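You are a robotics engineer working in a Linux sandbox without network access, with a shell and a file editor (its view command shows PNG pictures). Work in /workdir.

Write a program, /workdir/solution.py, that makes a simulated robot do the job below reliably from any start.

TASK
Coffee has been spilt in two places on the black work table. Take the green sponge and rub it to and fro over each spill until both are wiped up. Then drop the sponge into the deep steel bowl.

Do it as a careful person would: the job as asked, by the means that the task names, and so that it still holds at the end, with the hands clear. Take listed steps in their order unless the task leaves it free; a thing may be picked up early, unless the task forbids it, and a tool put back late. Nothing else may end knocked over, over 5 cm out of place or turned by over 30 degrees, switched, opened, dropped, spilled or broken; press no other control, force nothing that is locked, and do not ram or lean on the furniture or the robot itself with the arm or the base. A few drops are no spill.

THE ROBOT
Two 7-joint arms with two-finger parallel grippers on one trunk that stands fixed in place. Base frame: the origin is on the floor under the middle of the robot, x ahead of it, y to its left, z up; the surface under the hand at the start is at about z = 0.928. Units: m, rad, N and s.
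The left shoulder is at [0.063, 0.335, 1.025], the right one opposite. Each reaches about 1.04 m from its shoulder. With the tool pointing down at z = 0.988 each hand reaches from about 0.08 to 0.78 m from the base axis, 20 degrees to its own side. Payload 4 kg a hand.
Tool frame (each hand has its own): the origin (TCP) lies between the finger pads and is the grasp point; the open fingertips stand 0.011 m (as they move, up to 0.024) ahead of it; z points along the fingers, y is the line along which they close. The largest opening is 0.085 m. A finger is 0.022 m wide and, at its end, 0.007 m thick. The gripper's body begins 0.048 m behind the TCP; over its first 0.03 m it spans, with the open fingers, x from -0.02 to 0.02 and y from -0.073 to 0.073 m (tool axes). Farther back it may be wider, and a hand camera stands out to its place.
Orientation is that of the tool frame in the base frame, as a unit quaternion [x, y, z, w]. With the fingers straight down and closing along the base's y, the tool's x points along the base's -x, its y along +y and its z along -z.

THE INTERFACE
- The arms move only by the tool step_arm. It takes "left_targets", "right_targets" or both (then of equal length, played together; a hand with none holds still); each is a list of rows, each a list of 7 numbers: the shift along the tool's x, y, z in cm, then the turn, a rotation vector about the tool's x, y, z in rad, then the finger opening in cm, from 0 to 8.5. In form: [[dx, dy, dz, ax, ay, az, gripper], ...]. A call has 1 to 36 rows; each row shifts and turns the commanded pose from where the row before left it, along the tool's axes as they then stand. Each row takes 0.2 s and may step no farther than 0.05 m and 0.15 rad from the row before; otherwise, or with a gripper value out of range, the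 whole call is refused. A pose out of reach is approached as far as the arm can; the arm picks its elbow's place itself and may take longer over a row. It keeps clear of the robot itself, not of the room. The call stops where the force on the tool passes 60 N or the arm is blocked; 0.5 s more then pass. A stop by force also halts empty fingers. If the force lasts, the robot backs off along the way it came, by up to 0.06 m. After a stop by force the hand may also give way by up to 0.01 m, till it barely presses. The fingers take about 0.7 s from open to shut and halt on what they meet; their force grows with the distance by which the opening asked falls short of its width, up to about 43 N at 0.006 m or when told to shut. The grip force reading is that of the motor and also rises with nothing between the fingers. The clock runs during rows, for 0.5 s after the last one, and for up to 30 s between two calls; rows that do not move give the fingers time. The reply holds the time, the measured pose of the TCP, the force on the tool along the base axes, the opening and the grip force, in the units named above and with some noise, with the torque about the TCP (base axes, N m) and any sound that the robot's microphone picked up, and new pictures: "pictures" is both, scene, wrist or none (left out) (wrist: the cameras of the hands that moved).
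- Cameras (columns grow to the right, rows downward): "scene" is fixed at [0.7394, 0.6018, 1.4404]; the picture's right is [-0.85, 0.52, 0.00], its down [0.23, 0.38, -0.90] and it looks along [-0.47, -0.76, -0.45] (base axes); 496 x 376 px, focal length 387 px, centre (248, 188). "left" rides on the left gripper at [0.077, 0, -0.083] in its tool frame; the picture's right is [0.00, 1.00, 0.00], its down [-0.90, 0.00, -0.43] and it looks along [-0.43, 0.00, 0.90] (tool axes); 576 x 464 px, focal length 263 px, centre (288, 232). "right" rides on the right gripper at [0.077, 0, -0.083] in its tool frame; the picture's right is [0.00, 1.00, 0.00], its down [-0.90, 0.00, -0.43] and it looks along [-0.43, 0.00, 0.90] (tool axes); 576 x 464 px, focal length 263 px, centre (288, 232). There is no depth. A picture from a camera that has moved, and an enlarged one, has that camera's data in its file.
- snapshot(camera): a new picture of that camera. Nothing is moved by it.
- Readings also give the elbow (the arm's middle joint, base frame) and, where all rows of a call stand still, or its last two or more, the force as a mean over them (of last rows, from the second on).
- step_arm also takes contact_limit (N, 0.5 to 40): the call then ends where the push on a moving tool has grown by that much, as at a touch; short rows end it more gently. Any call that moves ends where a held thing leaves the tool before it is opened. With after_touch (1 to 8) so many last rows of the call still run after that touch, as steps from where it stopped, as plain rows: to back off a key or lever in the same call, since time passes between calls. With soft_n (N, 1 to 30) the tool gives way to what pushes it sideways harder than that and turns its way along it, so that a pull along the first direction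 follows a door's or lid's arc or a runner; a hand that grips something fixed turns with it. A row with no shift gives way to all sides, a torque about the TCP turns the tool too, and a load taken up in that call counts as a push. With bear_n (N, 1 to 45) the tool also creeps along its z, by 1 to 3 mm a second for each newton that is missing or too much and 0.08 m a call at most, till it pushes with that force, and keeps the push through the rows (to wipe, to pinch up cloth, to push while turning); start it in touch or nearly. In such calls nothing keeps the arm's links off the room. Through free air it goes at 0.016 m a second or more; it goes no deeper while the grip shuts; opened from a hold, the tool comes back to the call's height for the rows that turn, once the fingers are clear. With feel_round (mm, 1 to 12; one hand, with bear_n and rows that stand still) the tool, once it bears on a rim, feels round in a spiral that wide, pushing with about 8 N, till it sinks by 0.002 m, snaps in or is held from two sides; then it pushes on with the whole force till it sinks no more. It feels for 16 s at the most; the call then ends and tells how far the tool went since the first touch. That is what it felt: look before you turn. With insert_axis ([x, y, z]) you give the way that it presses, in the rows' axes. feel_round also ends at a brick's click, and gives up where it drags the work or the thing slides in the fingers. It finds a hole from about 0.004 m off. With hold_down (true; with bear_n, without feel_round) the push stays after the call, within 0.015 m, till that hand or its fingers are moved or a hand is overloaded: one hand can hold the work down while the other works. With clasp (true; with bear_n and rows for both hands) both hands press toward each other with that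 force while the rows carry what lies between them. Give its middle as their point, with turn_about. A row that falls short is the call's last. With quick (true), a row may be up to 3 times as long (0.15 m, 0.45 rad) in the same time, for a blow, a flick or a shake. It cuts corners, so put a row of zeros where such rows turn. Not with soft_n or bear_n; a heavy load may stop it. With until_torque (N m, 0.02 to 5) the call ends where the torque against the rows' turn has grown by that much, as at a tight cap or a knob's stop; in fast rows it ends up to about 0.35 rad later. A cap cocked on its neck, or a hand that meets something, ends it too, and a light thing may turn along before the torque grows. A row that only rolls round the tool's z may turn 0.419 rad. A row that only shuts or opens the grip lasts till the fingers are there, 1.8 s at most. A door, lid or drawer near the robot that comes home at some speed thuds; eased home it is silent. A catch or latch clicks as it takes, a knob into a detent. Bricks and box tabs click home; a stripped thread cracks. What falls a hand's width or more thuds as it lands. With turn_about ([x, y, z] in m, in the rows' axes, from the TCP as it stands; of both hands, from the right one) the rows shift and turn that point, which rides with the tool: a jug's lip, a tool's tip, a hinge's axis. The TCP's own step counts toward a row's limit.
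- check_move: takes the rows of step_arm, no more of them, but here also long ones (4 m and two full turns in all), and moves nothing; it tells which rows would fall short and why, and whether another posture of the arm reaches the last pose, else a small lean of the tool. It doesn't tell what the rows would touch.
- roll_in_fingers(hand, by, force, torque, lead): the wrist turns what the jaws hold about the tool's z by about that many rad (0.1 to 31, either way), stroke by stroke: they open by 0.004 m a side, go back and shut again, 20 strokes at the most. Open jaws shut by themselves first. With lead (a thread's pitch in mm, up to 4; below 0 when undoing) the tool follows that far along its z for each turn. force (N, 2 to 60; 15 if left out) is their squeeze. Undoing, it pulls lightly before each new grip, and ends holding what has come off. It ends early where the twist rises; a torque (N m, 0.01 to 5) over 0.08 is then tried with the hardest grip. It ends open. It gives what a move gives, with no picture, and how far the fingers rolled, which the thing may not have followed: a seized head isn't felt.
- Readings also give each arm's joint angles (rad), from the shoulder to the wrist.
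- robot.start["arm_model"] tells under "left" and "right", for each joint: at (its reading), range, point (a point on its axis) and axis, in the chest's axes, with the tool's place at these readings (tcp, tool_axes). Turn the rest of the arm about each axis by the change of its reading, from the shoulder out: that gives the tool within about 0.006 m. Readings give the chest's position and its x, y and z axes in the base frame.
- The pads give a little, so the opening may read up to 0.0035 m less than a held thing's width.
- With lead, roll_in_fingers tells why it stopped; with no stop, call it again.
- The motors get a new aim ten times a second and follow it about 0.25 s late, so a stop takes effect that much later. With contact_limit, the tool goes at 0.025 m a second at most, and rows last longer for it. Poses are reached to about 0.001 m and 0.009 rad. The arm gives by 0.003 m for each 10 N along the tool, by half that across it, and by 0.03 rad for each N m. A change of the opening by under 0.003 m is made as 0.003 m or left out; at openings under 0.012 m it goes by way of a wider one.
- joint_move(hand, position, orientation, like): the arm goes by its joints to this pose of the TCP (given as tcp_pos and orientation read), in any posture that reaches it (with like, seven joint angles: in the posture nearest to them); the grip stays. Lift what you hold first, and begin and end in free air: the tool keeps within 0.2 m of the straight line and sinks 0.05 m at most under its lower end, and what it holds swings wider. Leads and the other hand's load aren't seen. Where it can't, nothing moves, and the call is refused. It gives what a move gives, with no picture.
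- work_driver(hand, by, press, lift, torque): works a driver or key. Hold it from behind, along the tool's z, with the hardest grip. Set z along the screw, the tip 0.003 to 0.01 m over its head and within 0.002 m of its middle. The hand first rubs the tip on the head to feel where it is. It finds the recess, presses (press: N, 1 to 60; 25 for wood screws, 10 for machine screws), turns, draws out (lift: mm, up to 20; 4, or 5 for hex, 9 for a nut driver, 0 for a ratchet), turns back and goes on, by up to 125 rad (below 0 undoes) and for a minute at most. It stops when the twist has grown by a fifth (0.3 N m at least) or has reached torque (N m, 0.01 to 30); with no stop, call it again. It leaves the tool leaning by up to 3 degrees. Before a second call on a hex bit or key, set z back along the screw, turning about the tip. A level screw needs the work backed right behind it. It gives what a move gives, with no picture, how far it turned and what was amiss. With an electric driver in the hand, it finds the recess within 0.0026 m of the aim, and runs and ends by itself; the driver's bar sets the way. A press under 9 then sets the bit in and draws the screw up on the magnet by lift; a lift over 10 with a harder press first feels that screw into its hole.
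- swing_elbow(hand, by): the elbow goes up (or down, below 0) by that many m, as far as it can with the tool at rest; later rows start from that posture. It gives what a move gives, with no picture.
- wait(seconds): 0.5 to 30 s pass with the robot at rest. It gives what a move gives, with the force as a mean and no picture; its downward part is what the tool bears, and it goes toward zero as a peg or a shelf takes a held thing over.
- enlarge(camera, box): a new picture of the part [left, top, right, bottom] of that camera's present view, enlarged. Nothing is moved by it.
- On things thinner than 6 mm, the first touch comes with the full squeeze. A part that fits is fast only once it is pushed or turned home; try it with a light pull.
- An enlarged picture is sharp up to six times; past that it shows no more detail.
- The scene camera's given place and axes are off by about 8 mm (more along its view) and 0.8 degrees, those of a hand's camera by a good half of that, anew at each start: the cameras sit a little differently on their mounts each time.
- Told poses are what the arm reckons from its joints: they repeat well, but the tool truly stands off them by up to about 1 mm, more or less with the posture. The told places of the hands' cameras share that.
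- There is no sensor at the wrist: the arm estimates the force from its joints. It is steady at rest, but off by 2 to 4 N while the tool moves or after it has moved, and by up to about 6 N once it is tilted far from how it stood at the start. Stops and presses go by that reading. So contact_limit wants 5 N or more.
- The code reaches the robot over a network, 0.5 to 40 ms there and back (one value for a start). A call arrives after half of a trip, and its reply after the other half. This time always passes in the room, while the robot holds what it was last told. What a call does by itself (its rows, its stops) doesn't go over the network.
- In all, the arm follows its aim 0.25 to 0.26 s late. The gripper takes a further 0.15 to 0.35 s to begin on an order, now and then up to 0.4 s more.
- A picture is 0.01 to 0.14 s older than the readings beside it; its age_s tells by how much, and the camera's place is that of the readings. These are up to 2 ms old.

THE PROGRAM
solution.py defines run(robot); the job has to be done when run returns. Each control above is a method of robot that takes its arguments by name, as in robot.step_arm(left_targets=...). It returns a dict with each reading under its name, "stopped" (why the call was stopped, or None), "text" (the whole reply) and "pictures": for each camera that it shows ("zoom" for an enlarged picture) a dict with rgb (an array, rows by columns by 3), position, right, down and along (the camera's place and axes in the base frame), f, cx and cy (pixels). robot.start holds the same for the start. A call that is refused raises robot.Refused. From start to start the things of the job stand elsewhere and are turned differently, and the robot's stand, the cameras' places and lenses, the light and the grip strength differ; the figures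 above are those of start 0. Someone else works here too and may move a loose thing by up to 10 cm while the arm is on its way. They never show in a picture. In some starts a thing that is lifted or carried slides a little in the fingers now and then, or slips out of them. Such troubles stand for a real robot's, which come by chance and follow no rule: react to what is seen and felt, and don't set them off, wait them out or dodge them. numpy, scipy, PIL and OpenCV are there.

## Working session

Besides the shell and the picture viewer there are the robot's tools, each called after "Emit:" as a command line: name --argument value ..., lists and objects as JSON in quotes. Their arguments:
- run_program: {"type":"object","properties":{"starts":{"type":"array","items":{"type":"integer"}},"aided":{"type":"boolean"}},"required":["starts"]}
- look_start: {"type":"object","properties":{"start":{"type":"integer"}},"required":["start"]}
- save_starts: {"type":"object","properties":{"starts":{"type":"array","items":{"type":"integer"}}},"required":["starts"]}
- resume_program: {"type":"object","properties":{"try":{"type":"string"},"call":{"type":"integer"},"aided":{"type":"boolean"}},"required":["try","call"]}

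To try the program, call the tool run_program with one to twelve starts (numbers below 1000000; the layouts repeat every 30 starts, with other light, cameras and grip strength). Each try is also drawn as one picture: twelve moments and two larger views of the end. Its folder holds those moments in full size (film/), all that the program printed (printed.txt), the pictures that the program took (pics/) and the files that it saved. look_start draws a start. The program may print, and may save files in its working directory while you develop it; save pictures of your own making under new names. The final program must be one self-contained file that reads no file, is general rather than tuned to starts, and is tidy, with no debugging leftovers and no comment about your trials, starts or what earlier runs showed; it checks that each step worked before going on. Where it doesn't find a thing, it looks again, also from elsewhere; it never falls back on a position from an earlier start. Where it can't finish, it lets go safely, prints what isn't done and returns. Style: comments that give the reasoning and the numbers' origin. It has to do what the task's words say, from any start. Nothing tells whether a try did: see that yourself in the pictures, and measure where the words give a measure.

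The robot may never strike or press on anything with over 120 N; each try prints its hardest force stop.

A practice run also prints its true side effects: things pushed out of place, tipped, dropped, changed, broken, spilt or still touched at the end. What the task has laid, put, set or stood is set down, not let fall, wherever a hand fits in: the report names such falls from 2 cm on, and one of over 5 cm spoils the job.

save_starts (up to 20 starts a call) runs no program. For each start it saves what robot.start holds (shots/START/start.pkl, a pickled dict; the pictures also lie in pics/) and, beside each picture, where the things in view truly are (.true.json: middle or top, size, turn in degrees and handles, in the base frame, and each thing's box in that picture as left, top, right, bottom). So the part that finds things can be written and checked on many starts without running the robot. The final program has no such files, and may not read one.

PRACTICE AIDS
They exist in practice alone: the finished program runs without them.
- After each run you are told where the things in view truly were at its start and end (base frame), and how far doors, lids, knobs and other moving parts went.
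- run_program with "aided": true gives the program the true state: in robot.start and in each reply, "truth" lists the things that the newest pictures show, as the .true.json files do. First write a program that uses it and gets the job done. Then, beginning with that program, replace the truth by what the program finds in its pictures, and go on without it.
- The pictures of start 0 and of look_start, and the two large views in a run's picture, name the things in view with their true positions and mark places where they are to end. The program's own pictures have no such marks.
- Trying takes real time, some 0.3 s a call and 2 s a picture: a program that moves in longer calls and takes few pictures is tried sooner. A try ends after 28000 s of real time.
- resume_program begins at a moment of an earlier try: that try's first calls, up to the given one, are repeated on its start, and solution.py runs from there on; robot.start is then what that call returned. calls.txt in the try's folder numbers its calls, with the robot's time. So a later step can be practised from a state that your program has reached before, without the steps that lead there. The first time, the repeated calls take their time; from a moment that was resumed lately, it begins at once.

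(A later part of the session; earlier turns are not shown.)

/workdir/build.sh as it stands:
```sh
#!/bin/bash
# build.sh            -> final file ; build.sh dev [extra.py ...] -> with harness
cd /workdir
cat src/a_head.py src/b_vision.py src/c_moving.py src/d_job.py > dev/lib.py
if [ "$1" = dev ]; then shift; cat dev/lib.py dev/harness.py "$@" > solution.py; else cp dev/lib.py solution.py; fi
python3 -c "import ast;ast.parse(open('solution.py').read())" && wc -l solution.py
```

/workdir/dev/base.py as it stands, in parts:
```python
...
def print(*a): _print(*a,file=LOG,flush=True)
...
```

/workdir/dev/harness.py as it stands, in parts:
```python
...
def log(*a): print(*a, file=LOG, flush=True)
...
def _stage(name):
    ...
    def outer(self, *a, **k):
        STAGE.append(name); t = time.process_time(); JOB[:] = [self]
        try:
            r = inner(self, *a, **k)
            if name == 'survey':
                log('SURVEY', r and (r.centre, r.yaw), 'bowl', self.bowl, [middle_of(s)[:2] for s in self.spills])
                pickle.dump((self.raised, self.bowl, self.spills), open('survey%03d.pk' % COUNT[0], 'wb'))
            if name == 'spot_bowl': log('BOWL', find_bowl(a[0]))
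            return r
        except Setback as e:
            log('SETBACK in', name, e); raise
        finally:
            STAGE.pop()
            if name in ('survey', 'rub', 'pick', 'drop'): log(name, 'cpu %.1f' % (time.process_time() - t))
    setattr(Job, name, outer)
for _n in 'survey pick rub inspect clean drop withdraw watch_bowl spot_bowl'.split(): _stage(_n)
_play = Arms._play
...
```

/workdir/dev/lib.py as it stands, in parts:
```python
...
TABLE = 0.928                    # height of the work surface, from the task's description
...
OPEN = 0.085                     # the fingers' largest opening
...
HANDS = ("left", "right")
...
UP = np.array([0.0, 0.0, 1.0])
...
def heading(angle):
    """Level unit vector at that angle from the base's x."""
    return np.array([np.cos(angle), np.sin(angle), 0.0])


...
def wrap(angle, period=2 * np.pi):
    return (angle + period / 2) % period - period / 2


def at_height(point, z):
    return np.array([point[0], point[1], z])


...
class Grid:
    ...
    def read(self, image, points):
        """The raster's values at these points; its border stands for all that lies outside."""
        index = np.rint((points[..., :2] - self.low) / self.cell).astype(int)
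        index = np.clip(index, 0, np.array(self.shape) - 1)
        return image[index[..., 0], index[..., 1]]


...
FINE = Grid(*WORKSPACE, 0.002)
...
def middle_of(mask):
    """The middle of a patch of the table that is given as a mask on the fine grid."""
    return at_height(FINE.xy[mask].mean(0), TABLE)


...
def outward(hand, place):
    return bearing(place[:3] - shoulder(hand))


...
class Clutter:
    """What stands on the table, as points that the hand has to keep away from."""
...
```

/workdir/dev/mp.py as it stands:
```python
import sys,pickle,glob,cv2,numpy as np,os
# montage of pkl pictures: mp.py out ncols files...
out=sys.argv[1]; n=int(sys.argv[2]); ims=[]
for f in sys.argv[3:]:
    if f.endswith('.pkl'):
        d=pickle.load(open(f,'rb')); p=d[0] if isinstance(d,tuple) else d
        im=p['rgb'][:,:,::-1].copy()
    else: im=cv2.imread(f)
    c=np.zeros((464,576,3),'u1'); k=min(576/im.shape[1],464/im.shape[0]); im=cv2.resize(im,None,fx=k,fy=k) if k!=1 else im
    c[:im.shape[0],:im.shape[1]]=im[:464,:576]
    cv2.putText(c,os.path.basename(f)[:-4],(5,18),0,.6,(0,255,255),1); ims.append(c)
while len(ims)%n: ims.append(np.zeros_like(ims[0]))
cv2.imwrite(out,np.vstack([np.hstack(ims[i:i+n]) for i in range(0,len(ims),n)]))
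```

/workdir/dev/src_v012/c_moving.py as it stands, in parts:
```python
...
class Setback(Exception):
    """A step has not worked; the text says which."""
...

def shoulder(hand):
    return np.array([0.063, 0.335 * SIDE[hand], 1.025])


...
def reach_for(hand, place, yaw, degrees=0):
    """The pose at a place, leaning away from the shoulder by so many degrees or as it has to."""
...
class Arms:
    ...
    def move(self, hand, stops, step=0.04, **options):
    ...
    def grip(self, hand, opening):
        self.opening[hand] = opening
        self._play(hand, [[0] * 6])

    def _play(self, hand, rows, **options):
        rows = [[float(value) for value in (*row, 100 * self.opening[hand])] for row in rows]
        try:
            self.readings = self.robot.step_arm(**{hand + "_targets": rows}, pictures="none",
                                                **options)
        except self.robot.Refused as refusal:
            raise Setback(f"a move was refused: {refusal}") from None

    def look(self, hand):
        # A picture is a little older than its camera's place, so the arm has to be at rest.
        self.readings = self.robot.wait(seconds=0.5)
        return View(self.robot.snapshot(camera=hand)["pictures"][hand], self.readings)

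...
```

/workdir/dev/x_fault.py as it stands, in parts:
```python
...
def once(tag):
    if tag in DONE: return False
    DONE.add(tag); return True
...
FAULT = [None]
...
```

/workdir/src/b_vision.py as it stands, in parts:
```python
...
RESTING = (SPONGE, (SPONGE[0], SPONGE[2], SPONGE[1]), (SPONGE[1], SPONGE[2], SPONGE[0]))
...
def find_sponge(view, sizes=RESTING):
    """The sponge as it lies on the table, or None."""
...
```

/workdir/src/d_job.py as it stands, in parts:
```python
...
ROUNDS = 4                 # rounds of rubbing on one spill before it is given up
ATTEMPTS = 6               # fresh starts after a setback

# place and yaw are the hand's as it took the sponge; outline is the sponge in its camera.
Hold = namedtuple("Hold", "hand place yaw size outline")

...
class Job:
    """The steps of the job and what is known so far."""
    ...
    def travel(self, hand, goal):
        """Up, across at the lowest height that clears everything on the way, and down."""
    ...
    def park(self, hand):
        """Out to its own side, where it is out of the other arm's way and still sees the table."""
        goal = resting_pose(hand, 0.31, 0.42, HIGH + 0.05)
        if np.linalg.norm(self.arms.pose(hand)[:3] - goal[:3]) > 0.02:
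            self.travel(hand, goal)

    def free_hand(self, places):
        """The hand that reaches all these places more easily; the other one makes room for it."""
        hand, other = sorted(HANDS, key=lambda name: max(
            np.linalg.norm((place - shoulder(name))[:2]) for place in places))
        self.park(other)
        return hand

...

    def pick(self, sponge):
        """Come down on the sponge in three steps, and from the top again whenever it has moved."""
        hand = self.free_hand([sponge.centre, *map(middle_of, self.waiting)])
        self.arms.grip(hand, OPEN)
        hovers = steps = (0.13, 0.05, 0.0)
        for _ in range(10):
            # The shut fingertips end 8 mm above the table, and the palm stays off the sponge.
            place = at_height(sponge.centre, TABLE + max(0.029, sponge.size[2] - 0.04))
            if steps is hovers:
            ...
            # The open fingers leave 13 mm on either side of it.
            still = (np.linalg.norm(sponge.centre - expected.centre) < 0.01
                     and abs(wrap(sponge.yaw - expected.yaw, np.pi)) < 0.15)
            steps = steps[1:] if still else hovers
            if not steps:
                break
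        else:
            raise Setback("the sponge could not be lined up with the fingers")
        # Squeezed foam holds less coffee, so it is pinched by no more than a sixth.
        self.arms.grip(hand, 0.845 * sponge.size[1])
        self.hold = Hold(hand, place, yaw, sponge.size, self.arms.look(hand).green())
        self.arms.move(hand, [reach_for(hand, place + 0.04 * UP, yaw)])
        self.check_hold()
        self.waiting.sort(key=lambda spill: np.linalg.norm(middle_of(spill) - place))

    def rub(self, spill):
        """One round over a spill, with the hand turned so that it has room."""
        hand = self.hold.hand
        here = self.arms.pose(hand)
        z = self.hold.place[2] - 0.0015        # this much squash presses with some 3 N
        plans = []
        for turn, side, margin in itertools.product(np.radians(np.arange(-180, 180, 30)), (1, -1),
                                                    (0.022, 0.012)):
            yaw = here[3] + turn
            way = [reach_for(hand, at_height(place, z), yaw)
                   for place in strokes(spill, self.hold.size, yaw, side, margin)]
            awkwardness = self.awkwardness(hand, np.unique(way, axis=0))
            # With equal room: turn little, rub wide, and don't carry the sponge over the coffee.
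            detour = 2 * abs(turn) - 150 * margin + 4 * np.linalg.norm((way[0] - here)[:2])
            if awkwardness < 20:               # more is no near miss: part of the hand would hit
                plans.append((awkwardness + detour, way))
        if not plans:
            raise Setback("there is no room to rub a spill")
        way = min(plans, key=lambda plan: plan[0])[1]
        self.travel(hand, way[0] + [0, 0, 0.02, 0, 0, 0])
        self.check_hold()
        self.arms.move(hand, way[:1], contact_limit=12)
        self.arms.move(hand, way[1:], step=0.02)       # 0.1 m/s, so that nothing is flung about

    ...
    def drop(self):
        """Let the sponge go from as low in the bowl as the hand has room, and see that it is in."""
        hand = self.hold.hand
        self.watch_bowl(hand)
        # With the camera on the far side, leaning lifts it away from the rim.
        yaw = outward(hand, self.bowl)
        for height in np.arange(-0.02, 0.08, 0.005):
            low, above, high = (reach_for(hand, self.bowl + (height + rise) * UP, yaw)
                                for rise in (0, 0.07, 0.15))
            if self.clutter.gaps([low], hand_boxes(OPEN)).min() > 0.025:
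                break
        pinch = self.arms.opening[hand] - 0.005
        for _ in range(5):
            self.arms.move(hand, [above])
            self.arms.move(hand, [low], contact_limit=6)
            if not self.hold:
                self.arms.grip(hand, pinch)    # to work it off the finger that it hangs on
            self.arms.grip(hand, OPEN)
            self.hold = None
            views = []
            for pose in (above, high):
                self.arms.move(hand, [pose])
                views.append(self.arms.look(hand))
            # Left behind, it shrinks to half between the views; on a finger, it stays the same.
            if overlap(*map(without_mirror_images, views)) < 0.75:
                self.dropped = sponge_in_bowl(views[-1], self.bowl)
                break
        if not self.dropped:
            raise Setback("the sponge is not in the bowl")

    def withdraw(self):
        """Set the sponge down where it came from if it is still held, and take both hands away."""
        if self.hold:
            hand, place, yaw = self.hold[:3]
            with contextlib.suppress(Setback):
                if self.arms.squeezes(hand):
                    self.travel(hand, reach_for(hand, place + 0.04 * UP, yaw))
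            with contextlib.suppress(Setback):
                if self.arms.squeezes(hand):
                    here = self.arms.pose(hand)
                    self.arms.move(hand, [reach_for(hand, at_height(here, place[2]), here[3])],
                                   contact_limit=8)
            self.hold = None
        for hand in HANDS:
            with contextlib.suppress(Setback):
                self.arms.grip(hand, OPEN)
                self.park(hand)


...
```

```bash
cd /workdir && python3 - <<'E'
p='src/d_job.py'; s=open(p).read()
old=s[s.index("    def pick(self, sponge):"):s.index("        # Squeezed foam holds less coffee")]
s=s.replace(old,'''    def grasp(self, hand, sponge):
        """The awkwardness, place and yaw of the easier way to pinch the sponge across its width."""
        # The shut fingertips end 8 mm above the table, and the palm stays off the sponge.
        place = at_height(sponge.centre, TABLE + max(0.029, sponge.size[2] - 0.04))
        cost, yaw = min((self.awkwardness(hand, [reach_for(hand, place, yaw)]), yaw)
                        for yaw in (sponge.yaw, sponge.yaw + np.pi))
        return cost, place, yaw

    def draw_out(self, hand, sponge):
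        """Drag the sponge into the open with the shut fingertips on its top. Returns it as moved."""
        # Not toward the robot, where the table ends.
        paths = [[sponge._replace(centre=sponge.centre + distance * heading(angle))
                  for distance in (0, 0.045, 0.09)] for angle in np.radians(np.arange(-90, 91, 30))]
        path = min(paths, key=lambda path: sum(self.grasp(hand, stage)[0] for stage in path))
        self.arms.grip(hand, 0)
        z = TABLE + sponge.size[2] + 0.018             # the fingertips sink in by 6 mm
        way = min(([reach_for(hand, at_height(stage.centre, z), yaw) for stage in path]
                   for yaw in TURNS), key=lambda way: self.awkwardness(hand, way))
        self.travel(hand, lifted(way[0], 0.03))
        self.arms.move(hand, [*way, lifted(way[-1], 0.08)], contact_limit=20)
        self.arms.grip(hand, OPEN)
        return path[-1]

    def pick(self, sponge):
        """Come down on the sponge in three steps, and from the top again whenever it has moved."""
        hand = self.free_hand([sponge.centre, *map(middle_of, self.waiting)])
        self.arms.grip(hand, OPEN)
        hovers = steps = (0.13, 0.05, 0.0)
        for _ in range(10):
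            if steps is hovers:
                awkwardness, place, yaw = self.grasp(hand, sponge)
                self.travel(hand, reach_for(hand, place + steps[0] * UP, yaw))
            else:
                place, yaw = at_height(sponge.centre, place[2]), yaw + wrap(sponge.yaw - yaw, np.pi)
                self.arms.move(hand, [reach_for(hand, place + steps[0] * UP, yaw)], contact_limit=8)
            # Which face it rests on is told from above; close up, the fingers hide too much.
            sizes = RESTING if steps is hovers else [sponge.size]
            expected, sponge = sponge, find_sponge(self.arms.look(hand), sizes)
            if sponge is None:
                raise Setback("the sponge is not where it was")
            # The open fingers leave 13 mm on either side of it.
            if (np.linalg.norm(sponge.centre - expected.centre) > 0.01
                    or abs(wrap(sponge.yaw - expected.yaw, np.pi)) > 0.15):
                steps = hovers
            elif awkwardness > CRAMPED:
                sponge = self.draw_out(hand, sponge)
            elif len(steps) > 1:
                steps = steps[1:]
            else:
                break
        else:
            raise Setback("the sponge could not be lined up with the fingers")
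''')
s=s.replace('''ATTEMPTS = 6               # fresh starts after a setback
''','''ATTEMPTS = 6               # fresh starts after a setback
CRAMPED = 12               # crowding beyond a near miss: a corner of the hand 1 cm into a thing
TURNS = np.radians(np.arange(-180, 180, 30))
''')
s=s.replace('''        for turn, side, margin in itertools.product(np.radians(np.arange(-180, 180, 30)), (1, -1),
                                                    (0.022, 0.012)):
''','''        for turn, side, margin in itertools.product(TURNS, (1, -1), (0.022, 0.012)):
''')
s=s.replace("            if awkwardness < 20:               # more is no near miss: part of the hand would hit\n","            if awkwardness < 2 * CRAMPED:\n")
s=s.replace("self.travel(hand, way[0] + [0, 0, 0.02, 0, 0, 0])","self.travel(hand, lifted(way[0], 0.02))")
open(p,'w').write(s)
p='src/c_moving.py'; s=open(p).read()
s=s.replace('''def shoulder(hand):''','''def lifted(pose, by):
    return pose + [0, 0, by, 0, 0, 0]


def shoulder(hand):''')
open(p,'w').write(s)
p='dev/harness.py'; s=open(p).read()
s=s.replace("'survey pick rub inspect","'survey pick draw_out rub inspect")
s=s.replace("            if name == 'spot_bowl'","            if name == 'draw_out': log('DRAWN', a[1].centre, r.centre)\n            if name == 'spot_bowl'")
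open(p,'w').write(s)
E
cat > dev/x_resume.py <<'E'

# resume with empty hands, spills already wiped
_init = Job.__init__
def _init2(self, robot):
    robot.start['pictures'] = {h: robot.snapshot(camera=h)['pictures'][h] for h in HANDS}
    _init(self, robot)
    self.spills = [np.linalg.norm(FINE.xy - c, axis=-1) < .045 for c in ([.499, .017], [.459, .214])]; self.wiped = 2
Job.__init__ = _init2
E
./build.sh dev dev/x_resume.py
```

```text
981 solution.py
```

Emit:
resume_program --try "014_start70" --call 165

```text
start 70: the program ran to its end; ended at 1132 s after 745 calls; force stops 0; side effects: table sponge on the floor; picture: runs/019_start70/film.png
truly, at the start (base frame, m): green sponge middle [0.62, 0.2, 0.943]; deep steel bowl middle [0.452, -0.18, 0.978], turned 61.0 degrees; brass pestle middle [0.625, -0.115, 0.998], turned -90.0 degrees; cream jug middle [0.672, 0.071, 0.978], turned 110.0 degrees; brass mortar middle [0.69, -0.21, 0.964], turned -90.0 degrees
truly, at the end (base frame, m): green sponge middle [0.172, -0.337, 0.049]; deep steel bowl middle [0.452, -0.18, 0.978], turned 61.0 degrees; sour cherry middle [0.643, -0.372, 0.942], turned -90.0 degrees
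truly, parts that move: cherry stoner plunger slides from 0 (shut) to 22 (open) mm: -0 at the start, -0 to -0 on the way, -0 at the end; front noodle roll turns from 0 (shut) to 360 (open) degrees: 0 at the start, 0 to 0 on the way, 0 at the end; back noodle roll turns from 0 (shut) to 360 (open) degrees: 0 at the start, 0 to 0 on the way, 0 at the end; noodle roller crank turns from 0 (shut) to 360 (open) degrees: 0 at the start, 0 to 0 on the way, 0 at the end; butter churn crank turns from 0 (shut) to 360 (open) degrees: 0 at the start, 0 to 0 on the way, 0 at the end; churn dasher turns from 0 (shut) to 360 (open) degrees: 0 at the start, 0 to 0 on the way, 0 at the end
Setback: the sponge is nowhere to be seen.
Setback: the sponge is nowhere to be seen.
Setback: the sponge is nowhere to be seen.
Setback: the sponge is nowhere to be seen.
Setback: the sponge is nowhere to be seen.
Setback: the sponge is nowhere to be seen.
Not done: the sponge is not in the bowl.
```

```bash
cd /workdir
d=runs/019_start70; head -12 $d/log.txt | cut -c1-150; grep -n "" runs/014_start70/calls.txt | awk '$2>330 && $2<343' | cut -c1-60; python3 dev/mp.py dev/o.png 3 $d/p001*.pkl runs/014_start70/p043*.pkl runs/014_start70/p046*.pkl; python3 -c "
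import cv2;i=cv2.imread('dev/o.png');cv2.imwrite('dev/o.png',cv2.resize(i,None,fx=.7,fy=.7))"; ls $d/pics | head -3
```

```text
survey 298.0 r 12 [ 0.4592 -0.1298  1.1874  3.0676  0.0097 -0.0084] F [-1.0, 0.3, 0.2] w 0.0851 0.0 q [0.794, 1.021, -0.283, 1.829, 2.834]  
survey 300.0 r 2 [ 0.4995 -0.1303  1.1877  3.0696  0.0075 -0.0143] F [-0.2, 0.6, -0.1] w 0.0851 0.1 q [0.728, 0.866, -0.33, 1.881, 2.862]  
survey 302.0 r 2 [ 0.4604 -0.0902  1.1883  3.0676  0.0073 -0.0183] F [0.6, -1.2, -0.4] w 0.0851 0.0 q [0.71, 0.941, -0.281, 1.847, 2.738]  
survey 306.4 r 8 [ 0.5602 -0.1801  1.1879  2.8911  0.1272 -0.4103] F [-0.7, 0.4, -1.1] w 0.0851 0.1 q [0.855, 1.3, -0.262, 1.265, 2.803]  
survey 308.2 r 1 [ 0.6002 -0.1801  1.1883  2.8992  0.1341 -0.4164] F [-0.4, -0.3, -1.5] w 0.0851 0.1 q [0.826, 1.18, -0.368, 1.309, 2.88]  
survey 310.2 r 2 [ 0.56   -0.1397  1.1881  2.8908  0.1296 -0.4228] F [0.6, -0.1, 0.3] w 0.0851 0.1 q [0.82, 1.272, -0.236, 1.255, 2.707]  
survey 315.7 r 13 [ 0.3093 -0.4193  1.2389  2.26   -0.0362 -0.1002] F [1.0, -0.3, -0.5] w 0.0851 0.1 q [0.719, 1.396, 0.222, 1.841, 2.297]  
survey 318.6 l 12 [ 0.4605  0.1307  1.1882 -3.0636 -0.0095 -0.0124] F [0.1, -1.3, 2.4] w 0.0851 0.1 q [0.318, 1.005, -0.11, 1.801, 2.691]  
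survey 320.5 l 1 [ 0.4994  0.1303  1.1877 -3.0736 -0.0036 -0.0121] F [-0.9, -0.3, -0.8] w 0.0851 0.0 q [0.312, 0.848, -0.136, 1.857, 2.74]  
survey 322.5 l 2 [ 0.4596  0.1695  1.1881 -3.0656 -0.0152 -0.0206] F [0.0, -0.7, -0.4] w 0.0851 0.0 q [0.307, 1.08, -0.094, 1.77, 2.765]  
survey 326.5 l 7 [ 0.561   0.1796  1.1871 -2.8911 -0.1284 -0.4163] F [0.0, 1.1, 0.5] w 0.0851 0.1 q [0.367, 1.299, -0.106, 1.232, 2.683]  
survey 328.4 l 1 [ 0.5997  0.18    1.188  -2.8911 -0.1286 -0.4144] F [0.0, -0.3, 2.4] w 0.0851 0.1 q [0.367, 1.169, -0.162, 1.272, 2.73]  
200:200 331.4 s step_arm
201:201 332.4 s wait
202:202 332.5 s snapshot
203:203 337.0 s step_arm
204:204 337.8 s step_arm
205:205 340.3 s step_arm
206:206 341.4 s wait
207:207 341.4 s snapshot
208:208 342.8 s step_arm
200_left.json
200_left.png
201_right.json
```

View /workdir/runs/019_start70/film.png

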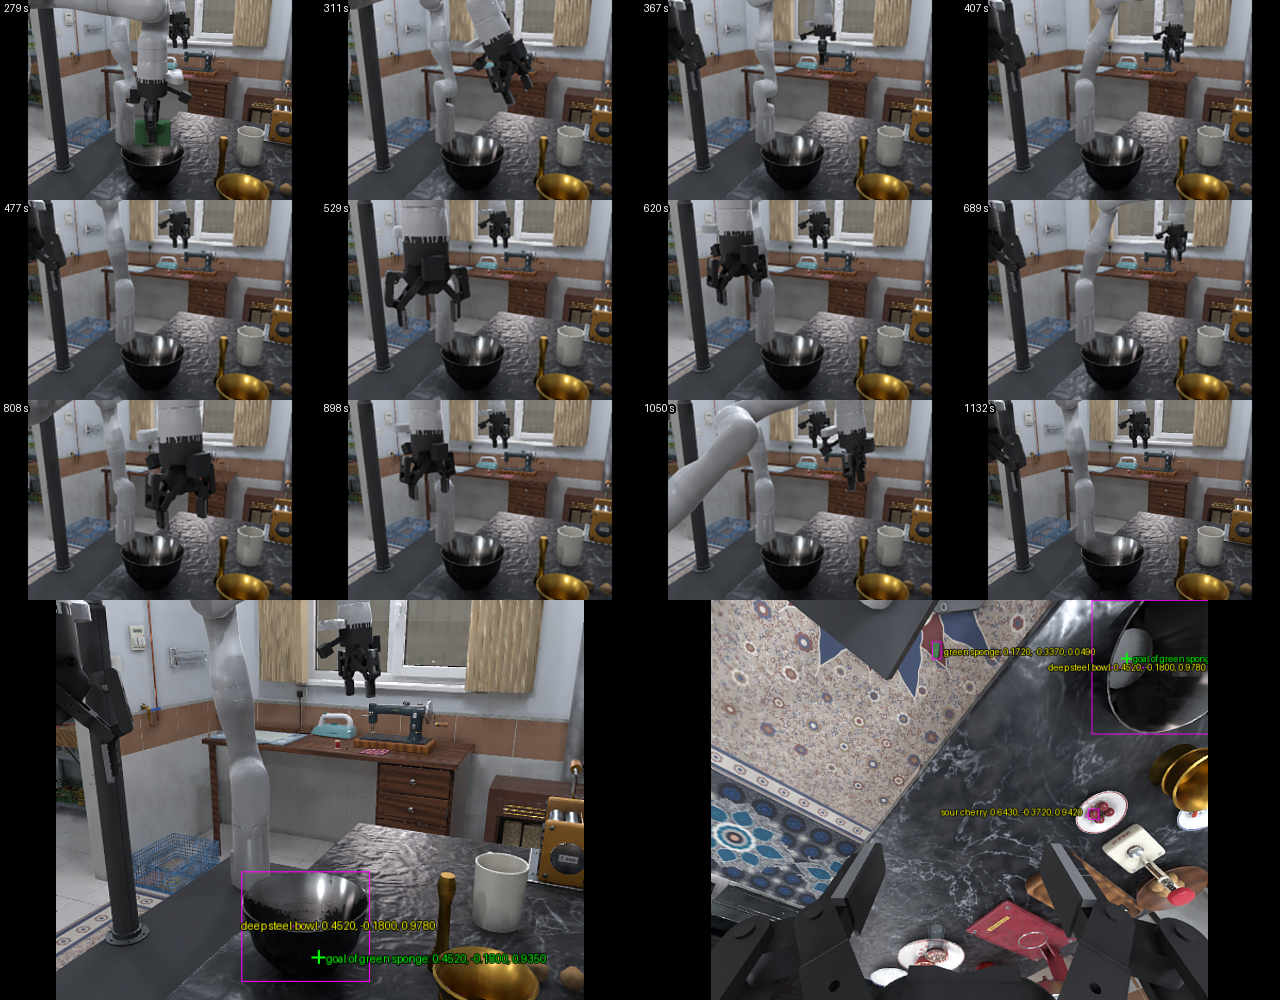

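```bash
cd /workdir && python3 - <<'E'
s=open('dev/x_fault.py').read()
s=s[:s.index('PLAN = ')]
s+='''
def shove(job, hand, a, b, yaw):
    A = job.arms; A.grip(hand, 0); z = TABLE + .048
    p, q = (reach_for(hand, at_height(e, z), yaw) for e in (a, b))
    job.travel(hand, lifted(p, .03)); A.move(hand, [p, q, lifted(q, .1)], contact_limit=20); A.grip(hand, OPEN)
    s = find_sponge(A.look(hand)); log('FAULT shove', a, b, s and (s.centre, s.yaw))
_fpick = Job.pick
def _faulty_pick(self, sponge):
    f = FAULT[0]; c = sponge.centre
    if f == 'jug' and once(f):
        self.park('right'); shove(self, 'left', c, c + [-.05, -.02, 0], 0.2); shove(self, 'left', c + [-.05, -.02, 0], c + [-.035, -.115, 0], 3.3); raise Setback('injected: moved to jug')
    if f == 'machine' and once(f):
        self.park('right'); shove(self, 'left', c, c + [.04, .08, 0], 3.3); raise Setback('injected: moved to machine')
    _fpick(self, sponge)
Job.pick = _faulty_pick
_fdrop = Job.drop
def _faulty_drop(self):
    f = FAULT[0]; hand = self.hold.hand
    if f == 'bowl' and once(f):
        d = heading(1.3); a = self.bowl + .19 * d; p = reach_for(hand, at_height(a, TABLE + .029), 1.3 + np.pi / 2)
        self.travel(hand, p); self.arms.grip(hand, OPEN); self.hold = None; self.arms.move(hand, [lifted(p, .08)])
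        shove(self, hand, a, self.bowl + .108 * d, 1.3); raise Setback('injected: beside bowl')
    if f == 'edge' and once(f):
        # lay it on its long edge: roll the hand's load by pushing it over is unreliable, so drop it from a tilted hand
        a = middle_of(self.spills[0]) / 2 + middle_of(self.spills[1]) / 2
        p = np.array([*at_height(a, TABLE + .085), np.pi / 2 + np.pi / 2, 0, 0.]); self.travel(hand, p)
        p[4] = -1.15 ; self.arms.move(hand, [p]); self.arms.grip(hand, OPEN); self.hold = None; self.arms.move(hand, [lifted(p, .1)]); raise Setback('injected: on edge')
    _fdrop(self)
Job.drop = _faulty_drop
PLAN = {1:'jug',13:'machine',10:'bowl',2:'bowl',4:'overbowl',12:'edge'}
'''
open('dev/x_fault.py','w').write(s)
E
./build.sh dev dev/x_fault.py
```

```text
1060 solution.py
```

Emit:
run_program --starts '[91,103,100,92,154]'

```text
start 91: the program ran to its end; ended at 286 s after 163 calls; force stops 0; side effects: none; picture: runs/020_start91/film.png
truly, at the start (base frame, m): green sponge middle [0.57, 0.2, 0.943]; deep steel bowl middle [0.398, -0.285, 0.978], turned -67.0 degrees; brass pestle middle [0.575, -0.115, 0.998], turned -90.0 degrees; cream jug middle [0.622, 0.071, 0.978], turned 110.0 degrees; brass mortar middle [0.64, -0.21, 0.964], turned -90.0 degrees; sour cherry middle [0.593, -0.349, 0.942], turned -90.0 degrees; front noodle roll middle [0.704, 0.3, 1.016], turned to 0.0 degrees (shut 0.0, open 360.0); sour cherry middle [0.593, -0.372, 0.942], turned -90.0 degrees; sour cherry middle [0.616, -0.349, 0.942], turned -90.0 degrees; dried lime middle [0.696, -0.087, 0.942], turned -90.0 degrees; saucer middle [0.605, -0.36, 0.937], turned -90.0 degrees
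truly, at the end (base frame, m): green sponge middle [0.398, -0.287, 0.963]; deep steel bowl middle [0.398, -0.285, 0.978], turned -67.0 degrees; sour cherry middle [0.593, -0.372, 0.942], turned -90.0 degrees; sour cherry middle [0.593, -0.349, 0.942], turned -90.0 degrees; saucer middle [0.605, -0.36, 0.937], turned -90.0 degrees; sour cherry middle [0.616, -0.372, 0.942], turned -90.0 degrees; sour cherry middle [0.616, -0.349, 0.942], turned -90.0 degrees; noodle roller crank middle [0.73, 0.438, 1.093], turned to 0.0 degrees (shut 0.0, open 360.0)
truly, parts that move: front noodle roll turns from 0 (shut) to 360 (open) degrees: 0 at the start, 0 to 0 on the way, 0 at the end; noodle roller crank turns from 0 (shut) to 360 (open) degrees: 0 at the start, 0 to 0 on the way, 0 at the end; cherry stoner plunger slides from 0 (shut) to 22 (open) mm: -0 at the start, -0 to -0 on the way, -0 at the end; back noodle roll turns from 0 (shut) to 360 (open) degrees: 0 at the start, 0 to 0 on the way, 0 at the end; butter churn crank turns from 0 (shut) to 360 (open) degrees: 0 at the start, 0 to 0 on the way, 0 at the end; churn dasher turns from 0 (shut) to 360 (open) degrees: 0 at the start, 0 to 0 on the way, 0 at the end
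fault jug
Setback: injected: moved to jug.
Both spills are wiped up and the sponge is in the bowl.

start 103: the program ran to its end; ended at 216 s after 143 calls; force stops 0; side effects: none; picture: runs/020_start103/film.png
truly, at the start (base frame, m): green sponge middle [0.62, 0.2, 0.943]; deep steel bowl middle [0.418, -0.332, 0.978], turned -13.0 degrees; brass pestle middle [0.625, -0.115, 0.998], turned -90.0 degrees; brass mortar middle [0.69, -0.21, 0.964], turned -90.0 degrees
truly, at the end (base frame, m): green sponge middle [0.423, -0.335, 0.96]; deep steel bowl middle [0.418, -0.332, 0.978], turned -13.0 degrees; sour cherry middle [0.643, -0.372, 0.942], turned -90.0 degrees
truly, parts that move: cherry stoner plunger slides from 0 (shut) to 22 (open) mm: -0 at the start, -0 to -0 on the way, -0 at the end; front noodle roll turns from 0 (shut) to 360 (open) degrees: 0 at the start, 0 to 0 on the way, 0 at the end; back noodle roll turns from 0 (shut) to 360 (open) degrees: 0 at the start, 0 to 0 on the way, 0 at the end; noodle roller crank turns from 0 (shut) to 360 (open) degrees: 0 at the start, 0 to 0 on the way, 0 at the end; butter churn crank turns from 0 (shut) to 360 (open) degrees: 0 at the start, 0 to 0 on the way, 0 at the end; churn dasher turns from 0 (shut) to 360 (open) degrees: 0 at the start, 0 to 0 on the way, 0 at the end
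fault machine
Setback: injected: moved to machine.
Both spills are wiped up and the sponge is in the bowl.

start 100: the program ran to its end; ended at 300 s after 177 calls; force stops 0; side effects: none; picture: runs/020_start100/film.png
truly, at the start (base frame, m): green sponge middle [0.62, 0.2, 0.943]; deep steel bowl middle [0.452, -0.18, 0.978], turned 61.0 degrees; brass pestle middle [0.625, -0.115, 0.998], turned -90.0 degrees; cream jug middle [0.672, 0.071, 0.978], turned 110.0 degrees; brass mortar middle [0.69, -0.21, 0.964], turned -90.0 degrees
truly, at the end (base frame, m): green sponge middle [0.449, -0.181, 0.962]; deep steel bowl middle [0.452, -0.18, 0.978], turned 61.0 degrees; sour cherry middle [0.643, -0.372, 0.942], turned -90.0 degrees
truly, parts that move: cherry stoner plunger slides from 0 (shut) to 22 (open) mm: -0 at the start, -0 to -0 on the way, -0 at the end; front noodle roll turns from 0 (shut) to 360 (open) degrees: 0 at the start, 0 to 0 on the way, 0 at the end; back noodle roll turns from 0 (shut) to 360 (open) degrees: 0 at the start, 0 to 0 on the way, 0 at the end; noodle roller crank turns from 0 (shut) to 360 (open) degrees: 0 at the start, 0 to 0 on the way, 0 at the end; butter churn crank turns from 0 (shut) to 360 (open) degrees: 0 at the start, 0 to 0 on the way, 0 at the end; churn dasher turns from 0 (shut) to 360 (open) degrees: 0 at the start, 0 to 0 on the way, 0 at the end
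fault bowl
Setback: injected: beside bowl.
Both spills are wiped up and the sponge is in the bowl.

start 92: the program ran to its end; ended at 330 s after 217 calls; force stops 0; side effects: none; picture: runs/020_start92/film.png
truly, at the start (base frame, m): green sponge middle [0.57, 0.15, 0.943]; deep steel bowl middle [0.356, -0.301, 0.978], turned -30.0 degrees; brass pestle middle [0.575, -0.165, 0.998], turned -90.0 degrees; cream jug middle [0.622, 0.021, 0.978], turned 110.0 degrees; brass mortar middle [0.64, -0.26, 0.964], turned -90.0 degrees; front noodle roll middle [0.704, 0.25, 1.016], turned to 0.0 degrees (shut 0.0, open 360.0); dried lime middle [0.696, -0.137, 0.942], turned -90.0 degrees
truly, at the end (base frame, m): green sponge middle [0.354, -0.301, 0.964]; deep steel bowl middle [0.356, -0.303, 0.978], turned -31.0 degrees; sour cherry middle [0.593, -0.422, 0.942], turned -90.0 degrees; sour cherry middle [0.593, -0.399, 0.942], turned -90.0 degrees; saucer middle [0.605, -0.41, 0.937], turned -90.0 degrees; sour cherry middle [0.616, -0.422, 0.942], turned -90.0 degrees; sour cherry middle [0.616, -0.399, 0.942], turned -90.0 degrees; noodle roller crank middle [0.73, 0.388, 1.093], turned to 0.0 degrees (shut 0.0, open 360.0); brass pestle middle [0.575, -0.165, 0.998], turned -90.0 degrees
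truly, parts that move: front noodle roll turns from 0 (shut) to 360 (open) degrees: 0 at the start, 0 to 0 on the way, 0 at the end; noodle roller crank turns from 0 (shut) to 360 (open) degrees: 0 at the start, 0 to 0 on the way, 0 at the end; cherry stoner plunger slides from 0 (shut) to 22 (open) mm: -0 at the start, -0 to -0 on the way, -0 at the end; back noodle roll turns from 0 (shut) to 360 (open) degrees: 0 at the start, 0 to 0 on the way, 0 at the end; butter churn crank turns from 0 (shut) to 360 (open) degrees: 0 at the start, 0 to 0 on the way, 0 at the end; churn dasher turns from 0 (shut) to 360 (open) degrees: 0 at the start, 0 to 0 on the way, 0 at the end
fault bowl
Setback: injected: beside bowl.
Both spills are wiped up and the sponge is in the bowl.

start 154: the program ran to its end; ended at 172 s after 102 calls; force stops 0; side effects: none; picture: runs/020_start154/film.png
truly, at the start (base frame, m): green sponge middle [0.62, 0.25, 0.943]; deep steel bowl middle [0.437, -0.226, 0.978], turned 52.0 degrees; brass pestle middle [0.625, -0.065, 0.998], turned -90.0 degrees; brass mortar middle [0.69, -0.16, 0.964], turned -90.0 degrees; cream jug middle [0.672, 0.121, 0.978], turned 110.0 degrees; sour cherry middle [0.643, -0.299, 0.942], turned -90.0 degrees
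truly, at the end (base frame, m): green sponge middle [0.452, -0.249, 0.974]; deep steel bowl middle [0.437, -0.227, 0.978], turned 52.0 degrees
truly, parts that move: cherry stoner plunger slides from 0 (shut) to 22 (open) mm: -0 at the start, -0 to -0 on the way, -0 at the end; front noodle roll turns from 0 (shut) to 360 (open) degrees: 0 at the start, 0 to 0 on the way, 0 at the end; back noodle roll turns from 0 (shut) to 360 (open) degrees: 0 at the start, 0 to 0 on the way, 0 at the end; noodle roller crank turns from 0 (shut) to 360 (open) degrees: 0 at the start, 0 to 0 on the way, 0 at the end; butter churn crank turns from 0 (shut) to 360 (open) degrees: 0 at the start, 0 to 0 on the way, 0 at the end; churn dasher turns from 0 (shut) to 360 (open) degrees: 0 at the start, 0 to 0 on the way, 0 at the end
fault overbowl
Both spills are wiped up and the sponge is in the bowl.
```

```bash
cd /workdir; for d in runs/020_*; do echo "== $d"; grep -h "FAULT\|DRAWN\|DROPIOU\|^draw_out.* F " $d/log.txt | cut -c1-135; done; python3 dev/summ.py 020 | cut -c1-150
```

```text
== runs/020_start100
FAULT shove [0.5028 0.0031 1.029 ] [ 0.4809 -0.0759  1.029 ] (array([ 0.4803, -0.0725,  0.943 ]), np.float64(2.823358776176886))
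draw_out 240.9 r 1 [ 0.4805 -0.0786  1.0877 -0.3132  0.0059 -0.0009] F [-0.5, -2.1, 0.8] w 0.0 33.3 q [-0.054, 1.176, 0.019, 1.532, -0.
draw_out 244.1 r 13 [ 0.4805 -0.0739  1.0056 -1.5722 -0.0057 -0.0028] F [0.6, -0.6, 0.9] w 0.0 33.7 q [0.197, 1.381, -0.087, 1.302, -2.
draw_out 252.6 r 7 [ 0.4805  0.0154  1.0568 -1.5736  0.0028 -0.    ] F [0.3, -0.1, 1.3] w 0.0 33.8 q [0.192, 1.037, -0.106, 1.536, -2.1
draw_out 254.2 r 1 [ 0.4806  0.0154  1.0566 -1.5736  0.0028 -0.    ] F [0.2, -0.2, 1.2] w 0.0853 0.2 q [0.192, 1.037, -0.106, 1.536, -2
DRAWN [ 0.4805 -0.074   0.943 ] [0.4805 0.016  0.943 ]
DROPIOU 0.47 7582 4448
== runs/020_start103
FAULT shove [0.628 0.201 0.943] [0.668 0.281 0.943] (array([0.6626, 0.2759, 0.943 ]), np.float64(1.7485931169863325))
DROPIOU 0.48 5628 3400
== runs/020_start154
FAULT slip at [ 0.4137 -0.1972  1.109  -0.9838 -0.1196 -0.079 ]
DROPIOU 0.44 5806 3240
== runs/020_start91
FAULT shove [0.5784 0.2053 0.943 ] [0.5284 0.1853 0.943 ] (array([0.5167, 0.1765, 0.943 ]), np.float64(1.7528150566218745))
FAULT shove [0.5284 0.1853 0.943 ] [0.5434 0.0903 0.943 ] (array([0.5413, 0.0905, 0.943 ]), np.float64(1.741213224003778))
draw_out 130.5 l 1 [ 0.5351  0.0892  1.0876 -1.3966 -0.0002  0.0028] F [-1.0, 0.6, -0.1] w 0.0 34.5 q [0.18, 0.986, -0.096, 1.618, 0.99
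draw_out 133.7 l 13 [ 0.5328  0.091   1.0056 -2.6196  0.0014  0.0024] F [-0.9, 0.8, 2.3] w 0.0 34.9 q [-0.079, 1.222, 0.044, 1.363, 2.1
draw_out 142.3 l 7 [ 0.5327  0.1807  1.0564 -2.6196  0.      0.    ] F [0.0, 0.9, -2.1] w 0.0 35.2 q [-0.068, 1.237, 0.03, 1.45, 2.293]
draw_out 143.8 l 1 [ 0.5327  0.1806  1.0564 -2.6196  0.      0.    ] F [0.1, 0.7, -2.0] w 0.0852 0.1 q [-0.068, 1.237, 0.03, 1.45, 2.29
DRAWN [0.5327 0.091  0.943 ] [0.5327 0.181  0.943 ]
DROPIOU 0.52 6520 3750
== runs/020_start92
FAULT shove [ 0.4048 -0.1289  1.029 ] [ 0.3829 -0.2079  1.029 ] (array([ 0.379 , -0.2063,  0.943 ]), np.float64(-0.3289425081672105))
draw_out 280.1 r 1 [ 0.3819 -0.1973  1.0875 -0.3905  0.0004  0.002 ] F [1.3, -1.4, 0.1] w 0.0 26.9 q [-0.75, 1.611, 0.098, 1.428, -0.88
draw_out 283.3 r 13 [ 0.3822 -0.197   1.0057 -1.5708 -0.0057 -0.0028] F [-0.2, -0.2, 1.2] w 0.0 26.8 q [-0.625, 1.824, 0.127, 1.164, -2
draw_out 291.8 r 7 [ 0.382  -0.1078  1.0564 -1.5708  0.0028  0.    ] F [0.2, -0.8, -0.8] w 0.0 27.0 q [-0.644, 1.58, 0.157, 1.353, -2.3
draw_out 293.5 r 1 [ 0.382  -0.1077  1.0564 -1.5708  0.0028  0.    ] F [0.3, -1.0, -0.8] w 0.0847 0.1 q [-0.644, 1.58, 0.157, 1.353, -2
DRAWN [ 0.3818 -0.1974  0.943 ] [ 0.3818 -0.1074  0.943 ]
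DROPIOU 0.45 6832 4090
91 | drops/tint 0.0/1 0.0/4 | iou 0.94 | bowl .87 .87 .89 .86 | yaw [99] z 0.976 F 5 | drop z 1.034 lean 12 | looks 7  
      true gap/seen gap/crowding: drop 23/23/0.5 else 2/9/2.7 pick 19/15/1.6 rub 17/19/0.7
92 | drops/tint 0.0/-0 0.0/0 | iou 0.92 | bowl .87 .87 - .81 | yaw [98, 99] z 0.976 F 6 | drop z 1.034 lean 0 | looks 12  
      true gap/seen gap/crowding: drop 17/24/0.4 else 2/4/27.7 pick 16/24/0.1 rub 20/28/0.3
100 | drops/tint 0.0/-0 0.0/4 | iou 0.92 | bowl .59 .58 - .84 | yaw [98, 99] z 0.976 F 4 | drop z 1.034 lean 0 | looks 11  
      true gap/seen gap/crowding: drop 20/24/0.4 else 4/4/25.1 pick 16/13/1.6 rub 19/14/0.8
103 | drops/tint 0.0/-0 0.0/-1 | iou 0.88 | bowl .88 .88 .88 .82 | yaw [-80, -79] z 0.975 F 5 | drop z 1.038 lean 21 | looks 5  
      true gap/seen gap/crowding: drop 25/25/0.3 else 1/11/1.1 pick 1/9/2.5 rub 1/13/1.3
154 | drops/tint 0.0/0 0.0/3 | iou 0.95 | bowl .78 .78 .79 .85 | yaw [100, 101] z 0.975 F 5 | drop z 1.034 lean 8 | looks 5  
      true gap/seen gap/crowding: drop 18/24/0.4 else 40/40/0.0 pick 16/14/1.3 rub 21/14/1.0
```

View /workdir/runs/020_start91/film.png

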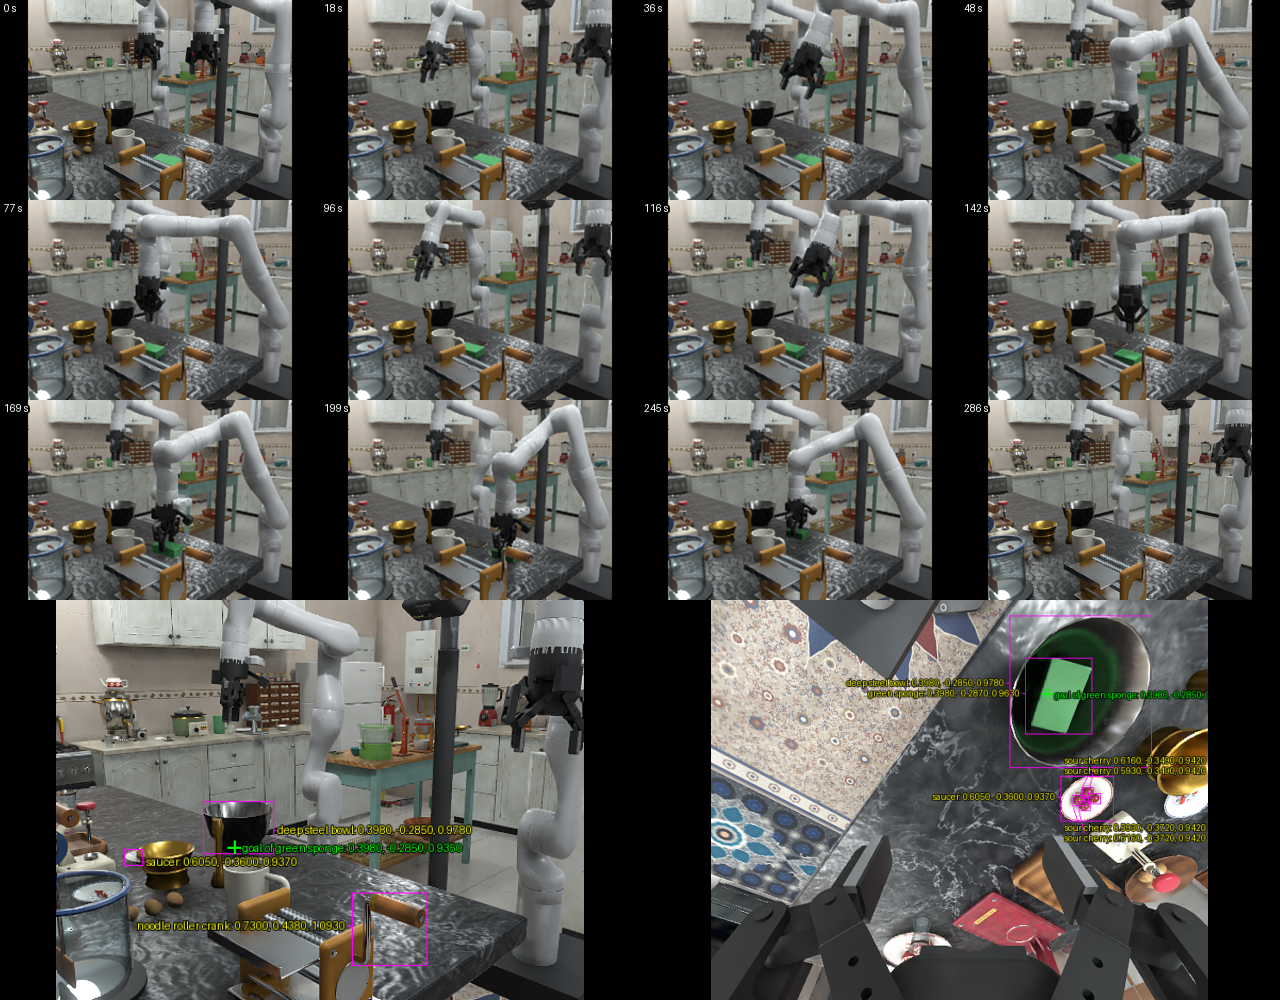

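```bash
cd /workdir && cat > dev/x_stick.py <<'E'

def run(robot):
    robot.start['pictures'] = {h: robot.snapshot(camera=h)['pictures'][h] for h in HANDS}
    job = Job(robot); JOB[:] = [job]; job.bowl = np.array([.452, -.184, 1.029]); job.clutter = Clutter(job.raised, job.bowl)
    job.arms.opening['right'] = .042 if job.arms.readings['right_grip_width'] > .035 else .845 * .03
    job.hold = Hold('right', np.array([.5975, -.0165, .957]), -3.1, RESTING[1], None)
    job.watch_bowl = lambda hand: None
    if job.arms.opening['right'] > .035:
        g = job.arms.grip
        job.arms.grip = lambda hand, o: g(hand, .0204 if .03 < o < .04 else o)
    else: job.travel('right', reach_for('right', job.bowl + .08 * UP, outward('right', job.bowl)))
    try: job.drop()
    except Setback as e: print(e)
    print('dropped', job.dropped)
E
./build.sh dev dev/x_stick.py
```

```text
987 solution.py
```

Emit:
resume_program --try "014_start70" --call 158

```text
start 70: the program ran to its end; ended at 350 s after 51 calls; force stops 0; side effects: table sponge is still touched; picture: runs/021_start70/film.png
truly, at the start (base frame, m): green sponge middle [0.62, 0.2, 0.943]; deep steel bowl middle [0.452, -0.18, 0.978], turned 61.0 degrees; brass pestle middle [0.625, -0.115, 0.998], turned -90.0 degrees; cream jug middle [0.672, 0.071, 0.978], turned 110.0 degrees; brass mortar middle [0.69, -0.21, 0.964], turned -90.0 degrees
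truly, at the end (base frame, m): green sponge middle [0.442, -0.156, 1.146]; deep steel bowl middle [0.452, -0.18, 0.978], turned 61.0 degrees; brass pestle middle [0.625, -0.115, 0.998], turned -90.0 degrees; brass mortar middle [0.69, -0.21, 0.964], turned -90.0 degrees; sour cherry middle [0.643, -0.349, 0.942], turned -90.0 degrees; sour cherry middle [0.643, -0.372, 0.942], turned -90.0 degrees; sour cherry middle [0.666, -0.349, 0.942], turned -90.0 degrees; saucer middle [0.655, -0.36, 0.937], turned -90.0 degrees; sour cherry middle [0.666, -0.372, 0.942], turned -90.0 degrees; dried lime middle [0.746, -0.087, 0.942], turned -90.0 degrees; cream jug middle [0.672, 0.071, 0.978], turned 110.0 degrees; dried lime middle [0.789, -0.085, 0.942], turned -90.0 degrees
the sponge is not in the bowl
dropped False
```

Emit:
resume_program --try "014_start70" --call 156

```text
start 70: the program ran to its end; ended at 294 s after 12 calls; force stops 0; side effects: none; picture: runs/022_start70/film.png
truly, at the start (base frame, m): green sponge middle [0.62, 0.2, 0.943]; deep steel bowl middle [0.452, -0.18, 0.978], turned 61.0 degrees; brass pestle middle [0.625, -0.115, 0.998], turned -90.0 degrees; cream jug middle [0.672, 0.071, 0.978], turned 110.0 degrees; brass mortar middle [0.69, -0.21, 0.964], turned -90.0 degrees
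truly, at the end (base frame, m): green sponge middle [0.446, -0.166, 0.964]; deep steel bowl middle [0.452, -0.18, 0.978], turned 61.0 degrees; brass pestle middle [0.625, -0.115, 0.998], turned -90.0 degrees; brass mortar middle [0.69, -0.21, 0.964], turned -90.0 degrees; sour cherry middle [0.643, -0.349, 0.942], turned -90.0 degrees; sour cherry middle [0.643, -0.372, 0.942], turned -90.0 degrees; sour cherry middle [0.666, -0.349, 0.942], turned -90.0 degrees; saucer middle [0.655, -0.36, 0.937], turned -90.0 degrees; sour cherry middle [0.666, -0.372, 0.942], turned -90.0 degrees; cream jug middle [0.672, 0.071, 0.978], turned 110.0 degrees; dried lime middle [0.746, -0.087, 0.942], turned -90.0 degrees; dried lime middle [0.789, -0.085, 0.942], turned -90.0 degrees
dropped True
```

```bash
cd /workdir && for d in runs/021_* runs/022_*; do echo $d; grep -h "DROPIOU\|SETBACK" $d/log.txt; done
```

```text
runs/021_start70
DROPIOU 0.98 12430 12381
DROPIOU 0.98 12495 12414
DROPIOU 0.97 12441 12485
DROPIOU 0.98 12671 12677
DROPIOU 0.98 12478 12425
SETBACK in drop the sponge is not in the bowl
runs/022_start70
DROPIOU 0.46 6605 4115
```

```bash
cd /workdir && python3 - <<'E'
p='src/d_job.py'; s=open(p).read()
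s=s.replace('''        pinch = self.arms.opening[hand] - 0.005
        for _ in range(5):''','''        for _ in range(5):''')
s=s.replace('''            if not self.hold:
                self.arms.grip(hand, pinch)    # to work it off the finger that it hangs on
            self.arms.grip(hand, OPEN)
            self.hold = None
''','''            if self.hold:
                self.arms.grip(hand, OPEN)
                self.hold = None
            else:
                self.arms.shake(hand)          # it hangs on a finger
''')
open(p,'w').write(s)
p='src/c_moving.py'; s=open(p).read()
s=s.replace('''    def _play(self, hand, rows, **options):''','''    def shake(self, hand):
        """Jerk the hand back from where it is and to and fro about its axis."""
        there = np.array([0, 0, -4, 0, 0, 0.4])
        self._play(hand, [there, -there, there * [1, 1, 1, 1, 1, -1], -there * [1, 1, 1, 1, 1, -1]] * 3, quick=True)

    def _play(self, hand, rows, **options):''')
open(p,'w').write(s)
E
./build.sh dev dev/x_stick.py
```

```text
992 solution.py
```

Emit:
resume_program --try "014_start70" --call 158

```text
start 70: the program ran to its end; ended at 346 s after 47 calls; force stops 0; side effects: table sponge is still touched; picture: runs/023_start70/film.png
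truly, at the start (base frame, m): green sponge middle [0.62, 0.2, 0.943]; deep steel bowl middle [0.452, -0.18, 0.978], turned 61.0 degrees; brass pestle middle [0.625, -0.115, 0.998], turned -90.0 degrees; cream jug middle [0.672, 0.071, 0.978], turned 110.0 degrees; brass mortar middle [0.69, -0.21, 0.964], turned -90.0 degrees
truly, at the end (base frame, m): green sponge middle [0.441, -0.155, 1.144]; deep steel bowl middle [0.452, -0.18, 0.978], turned 61.0 degrees; brass pestle middle [0.625, -0.115, 0.998], turned -90.0 degrees; brass mortar middle [0.69, -0.21, 0.964], turned -90.0 degrees; sour cherry middle [0.643, -0.349, 0.942], turned -90.0 degrees; sour cherry middle [0.643, -0.372, 0.942], turned -90.0 degrees; sour cherry middle [0.666, -0.349, 0.942], turned -90.0 degrees; saucer middle [0.655, -0.36, 0.937], turned -90.0 degrees; sour cherry middle [0.666, -0.372, 0.942], turned -90.0 degrees; dried lime middle [0.746, -0.087, 0.942], turned -90.0 degrees; cream jug middle [0.672, 0.071, 0.978], turned 110.0 degrees; dried lime middle [0.789, -0.085, 0.942], turned -90.0 degrees
the sponge is not in the bowl
dropped False
```

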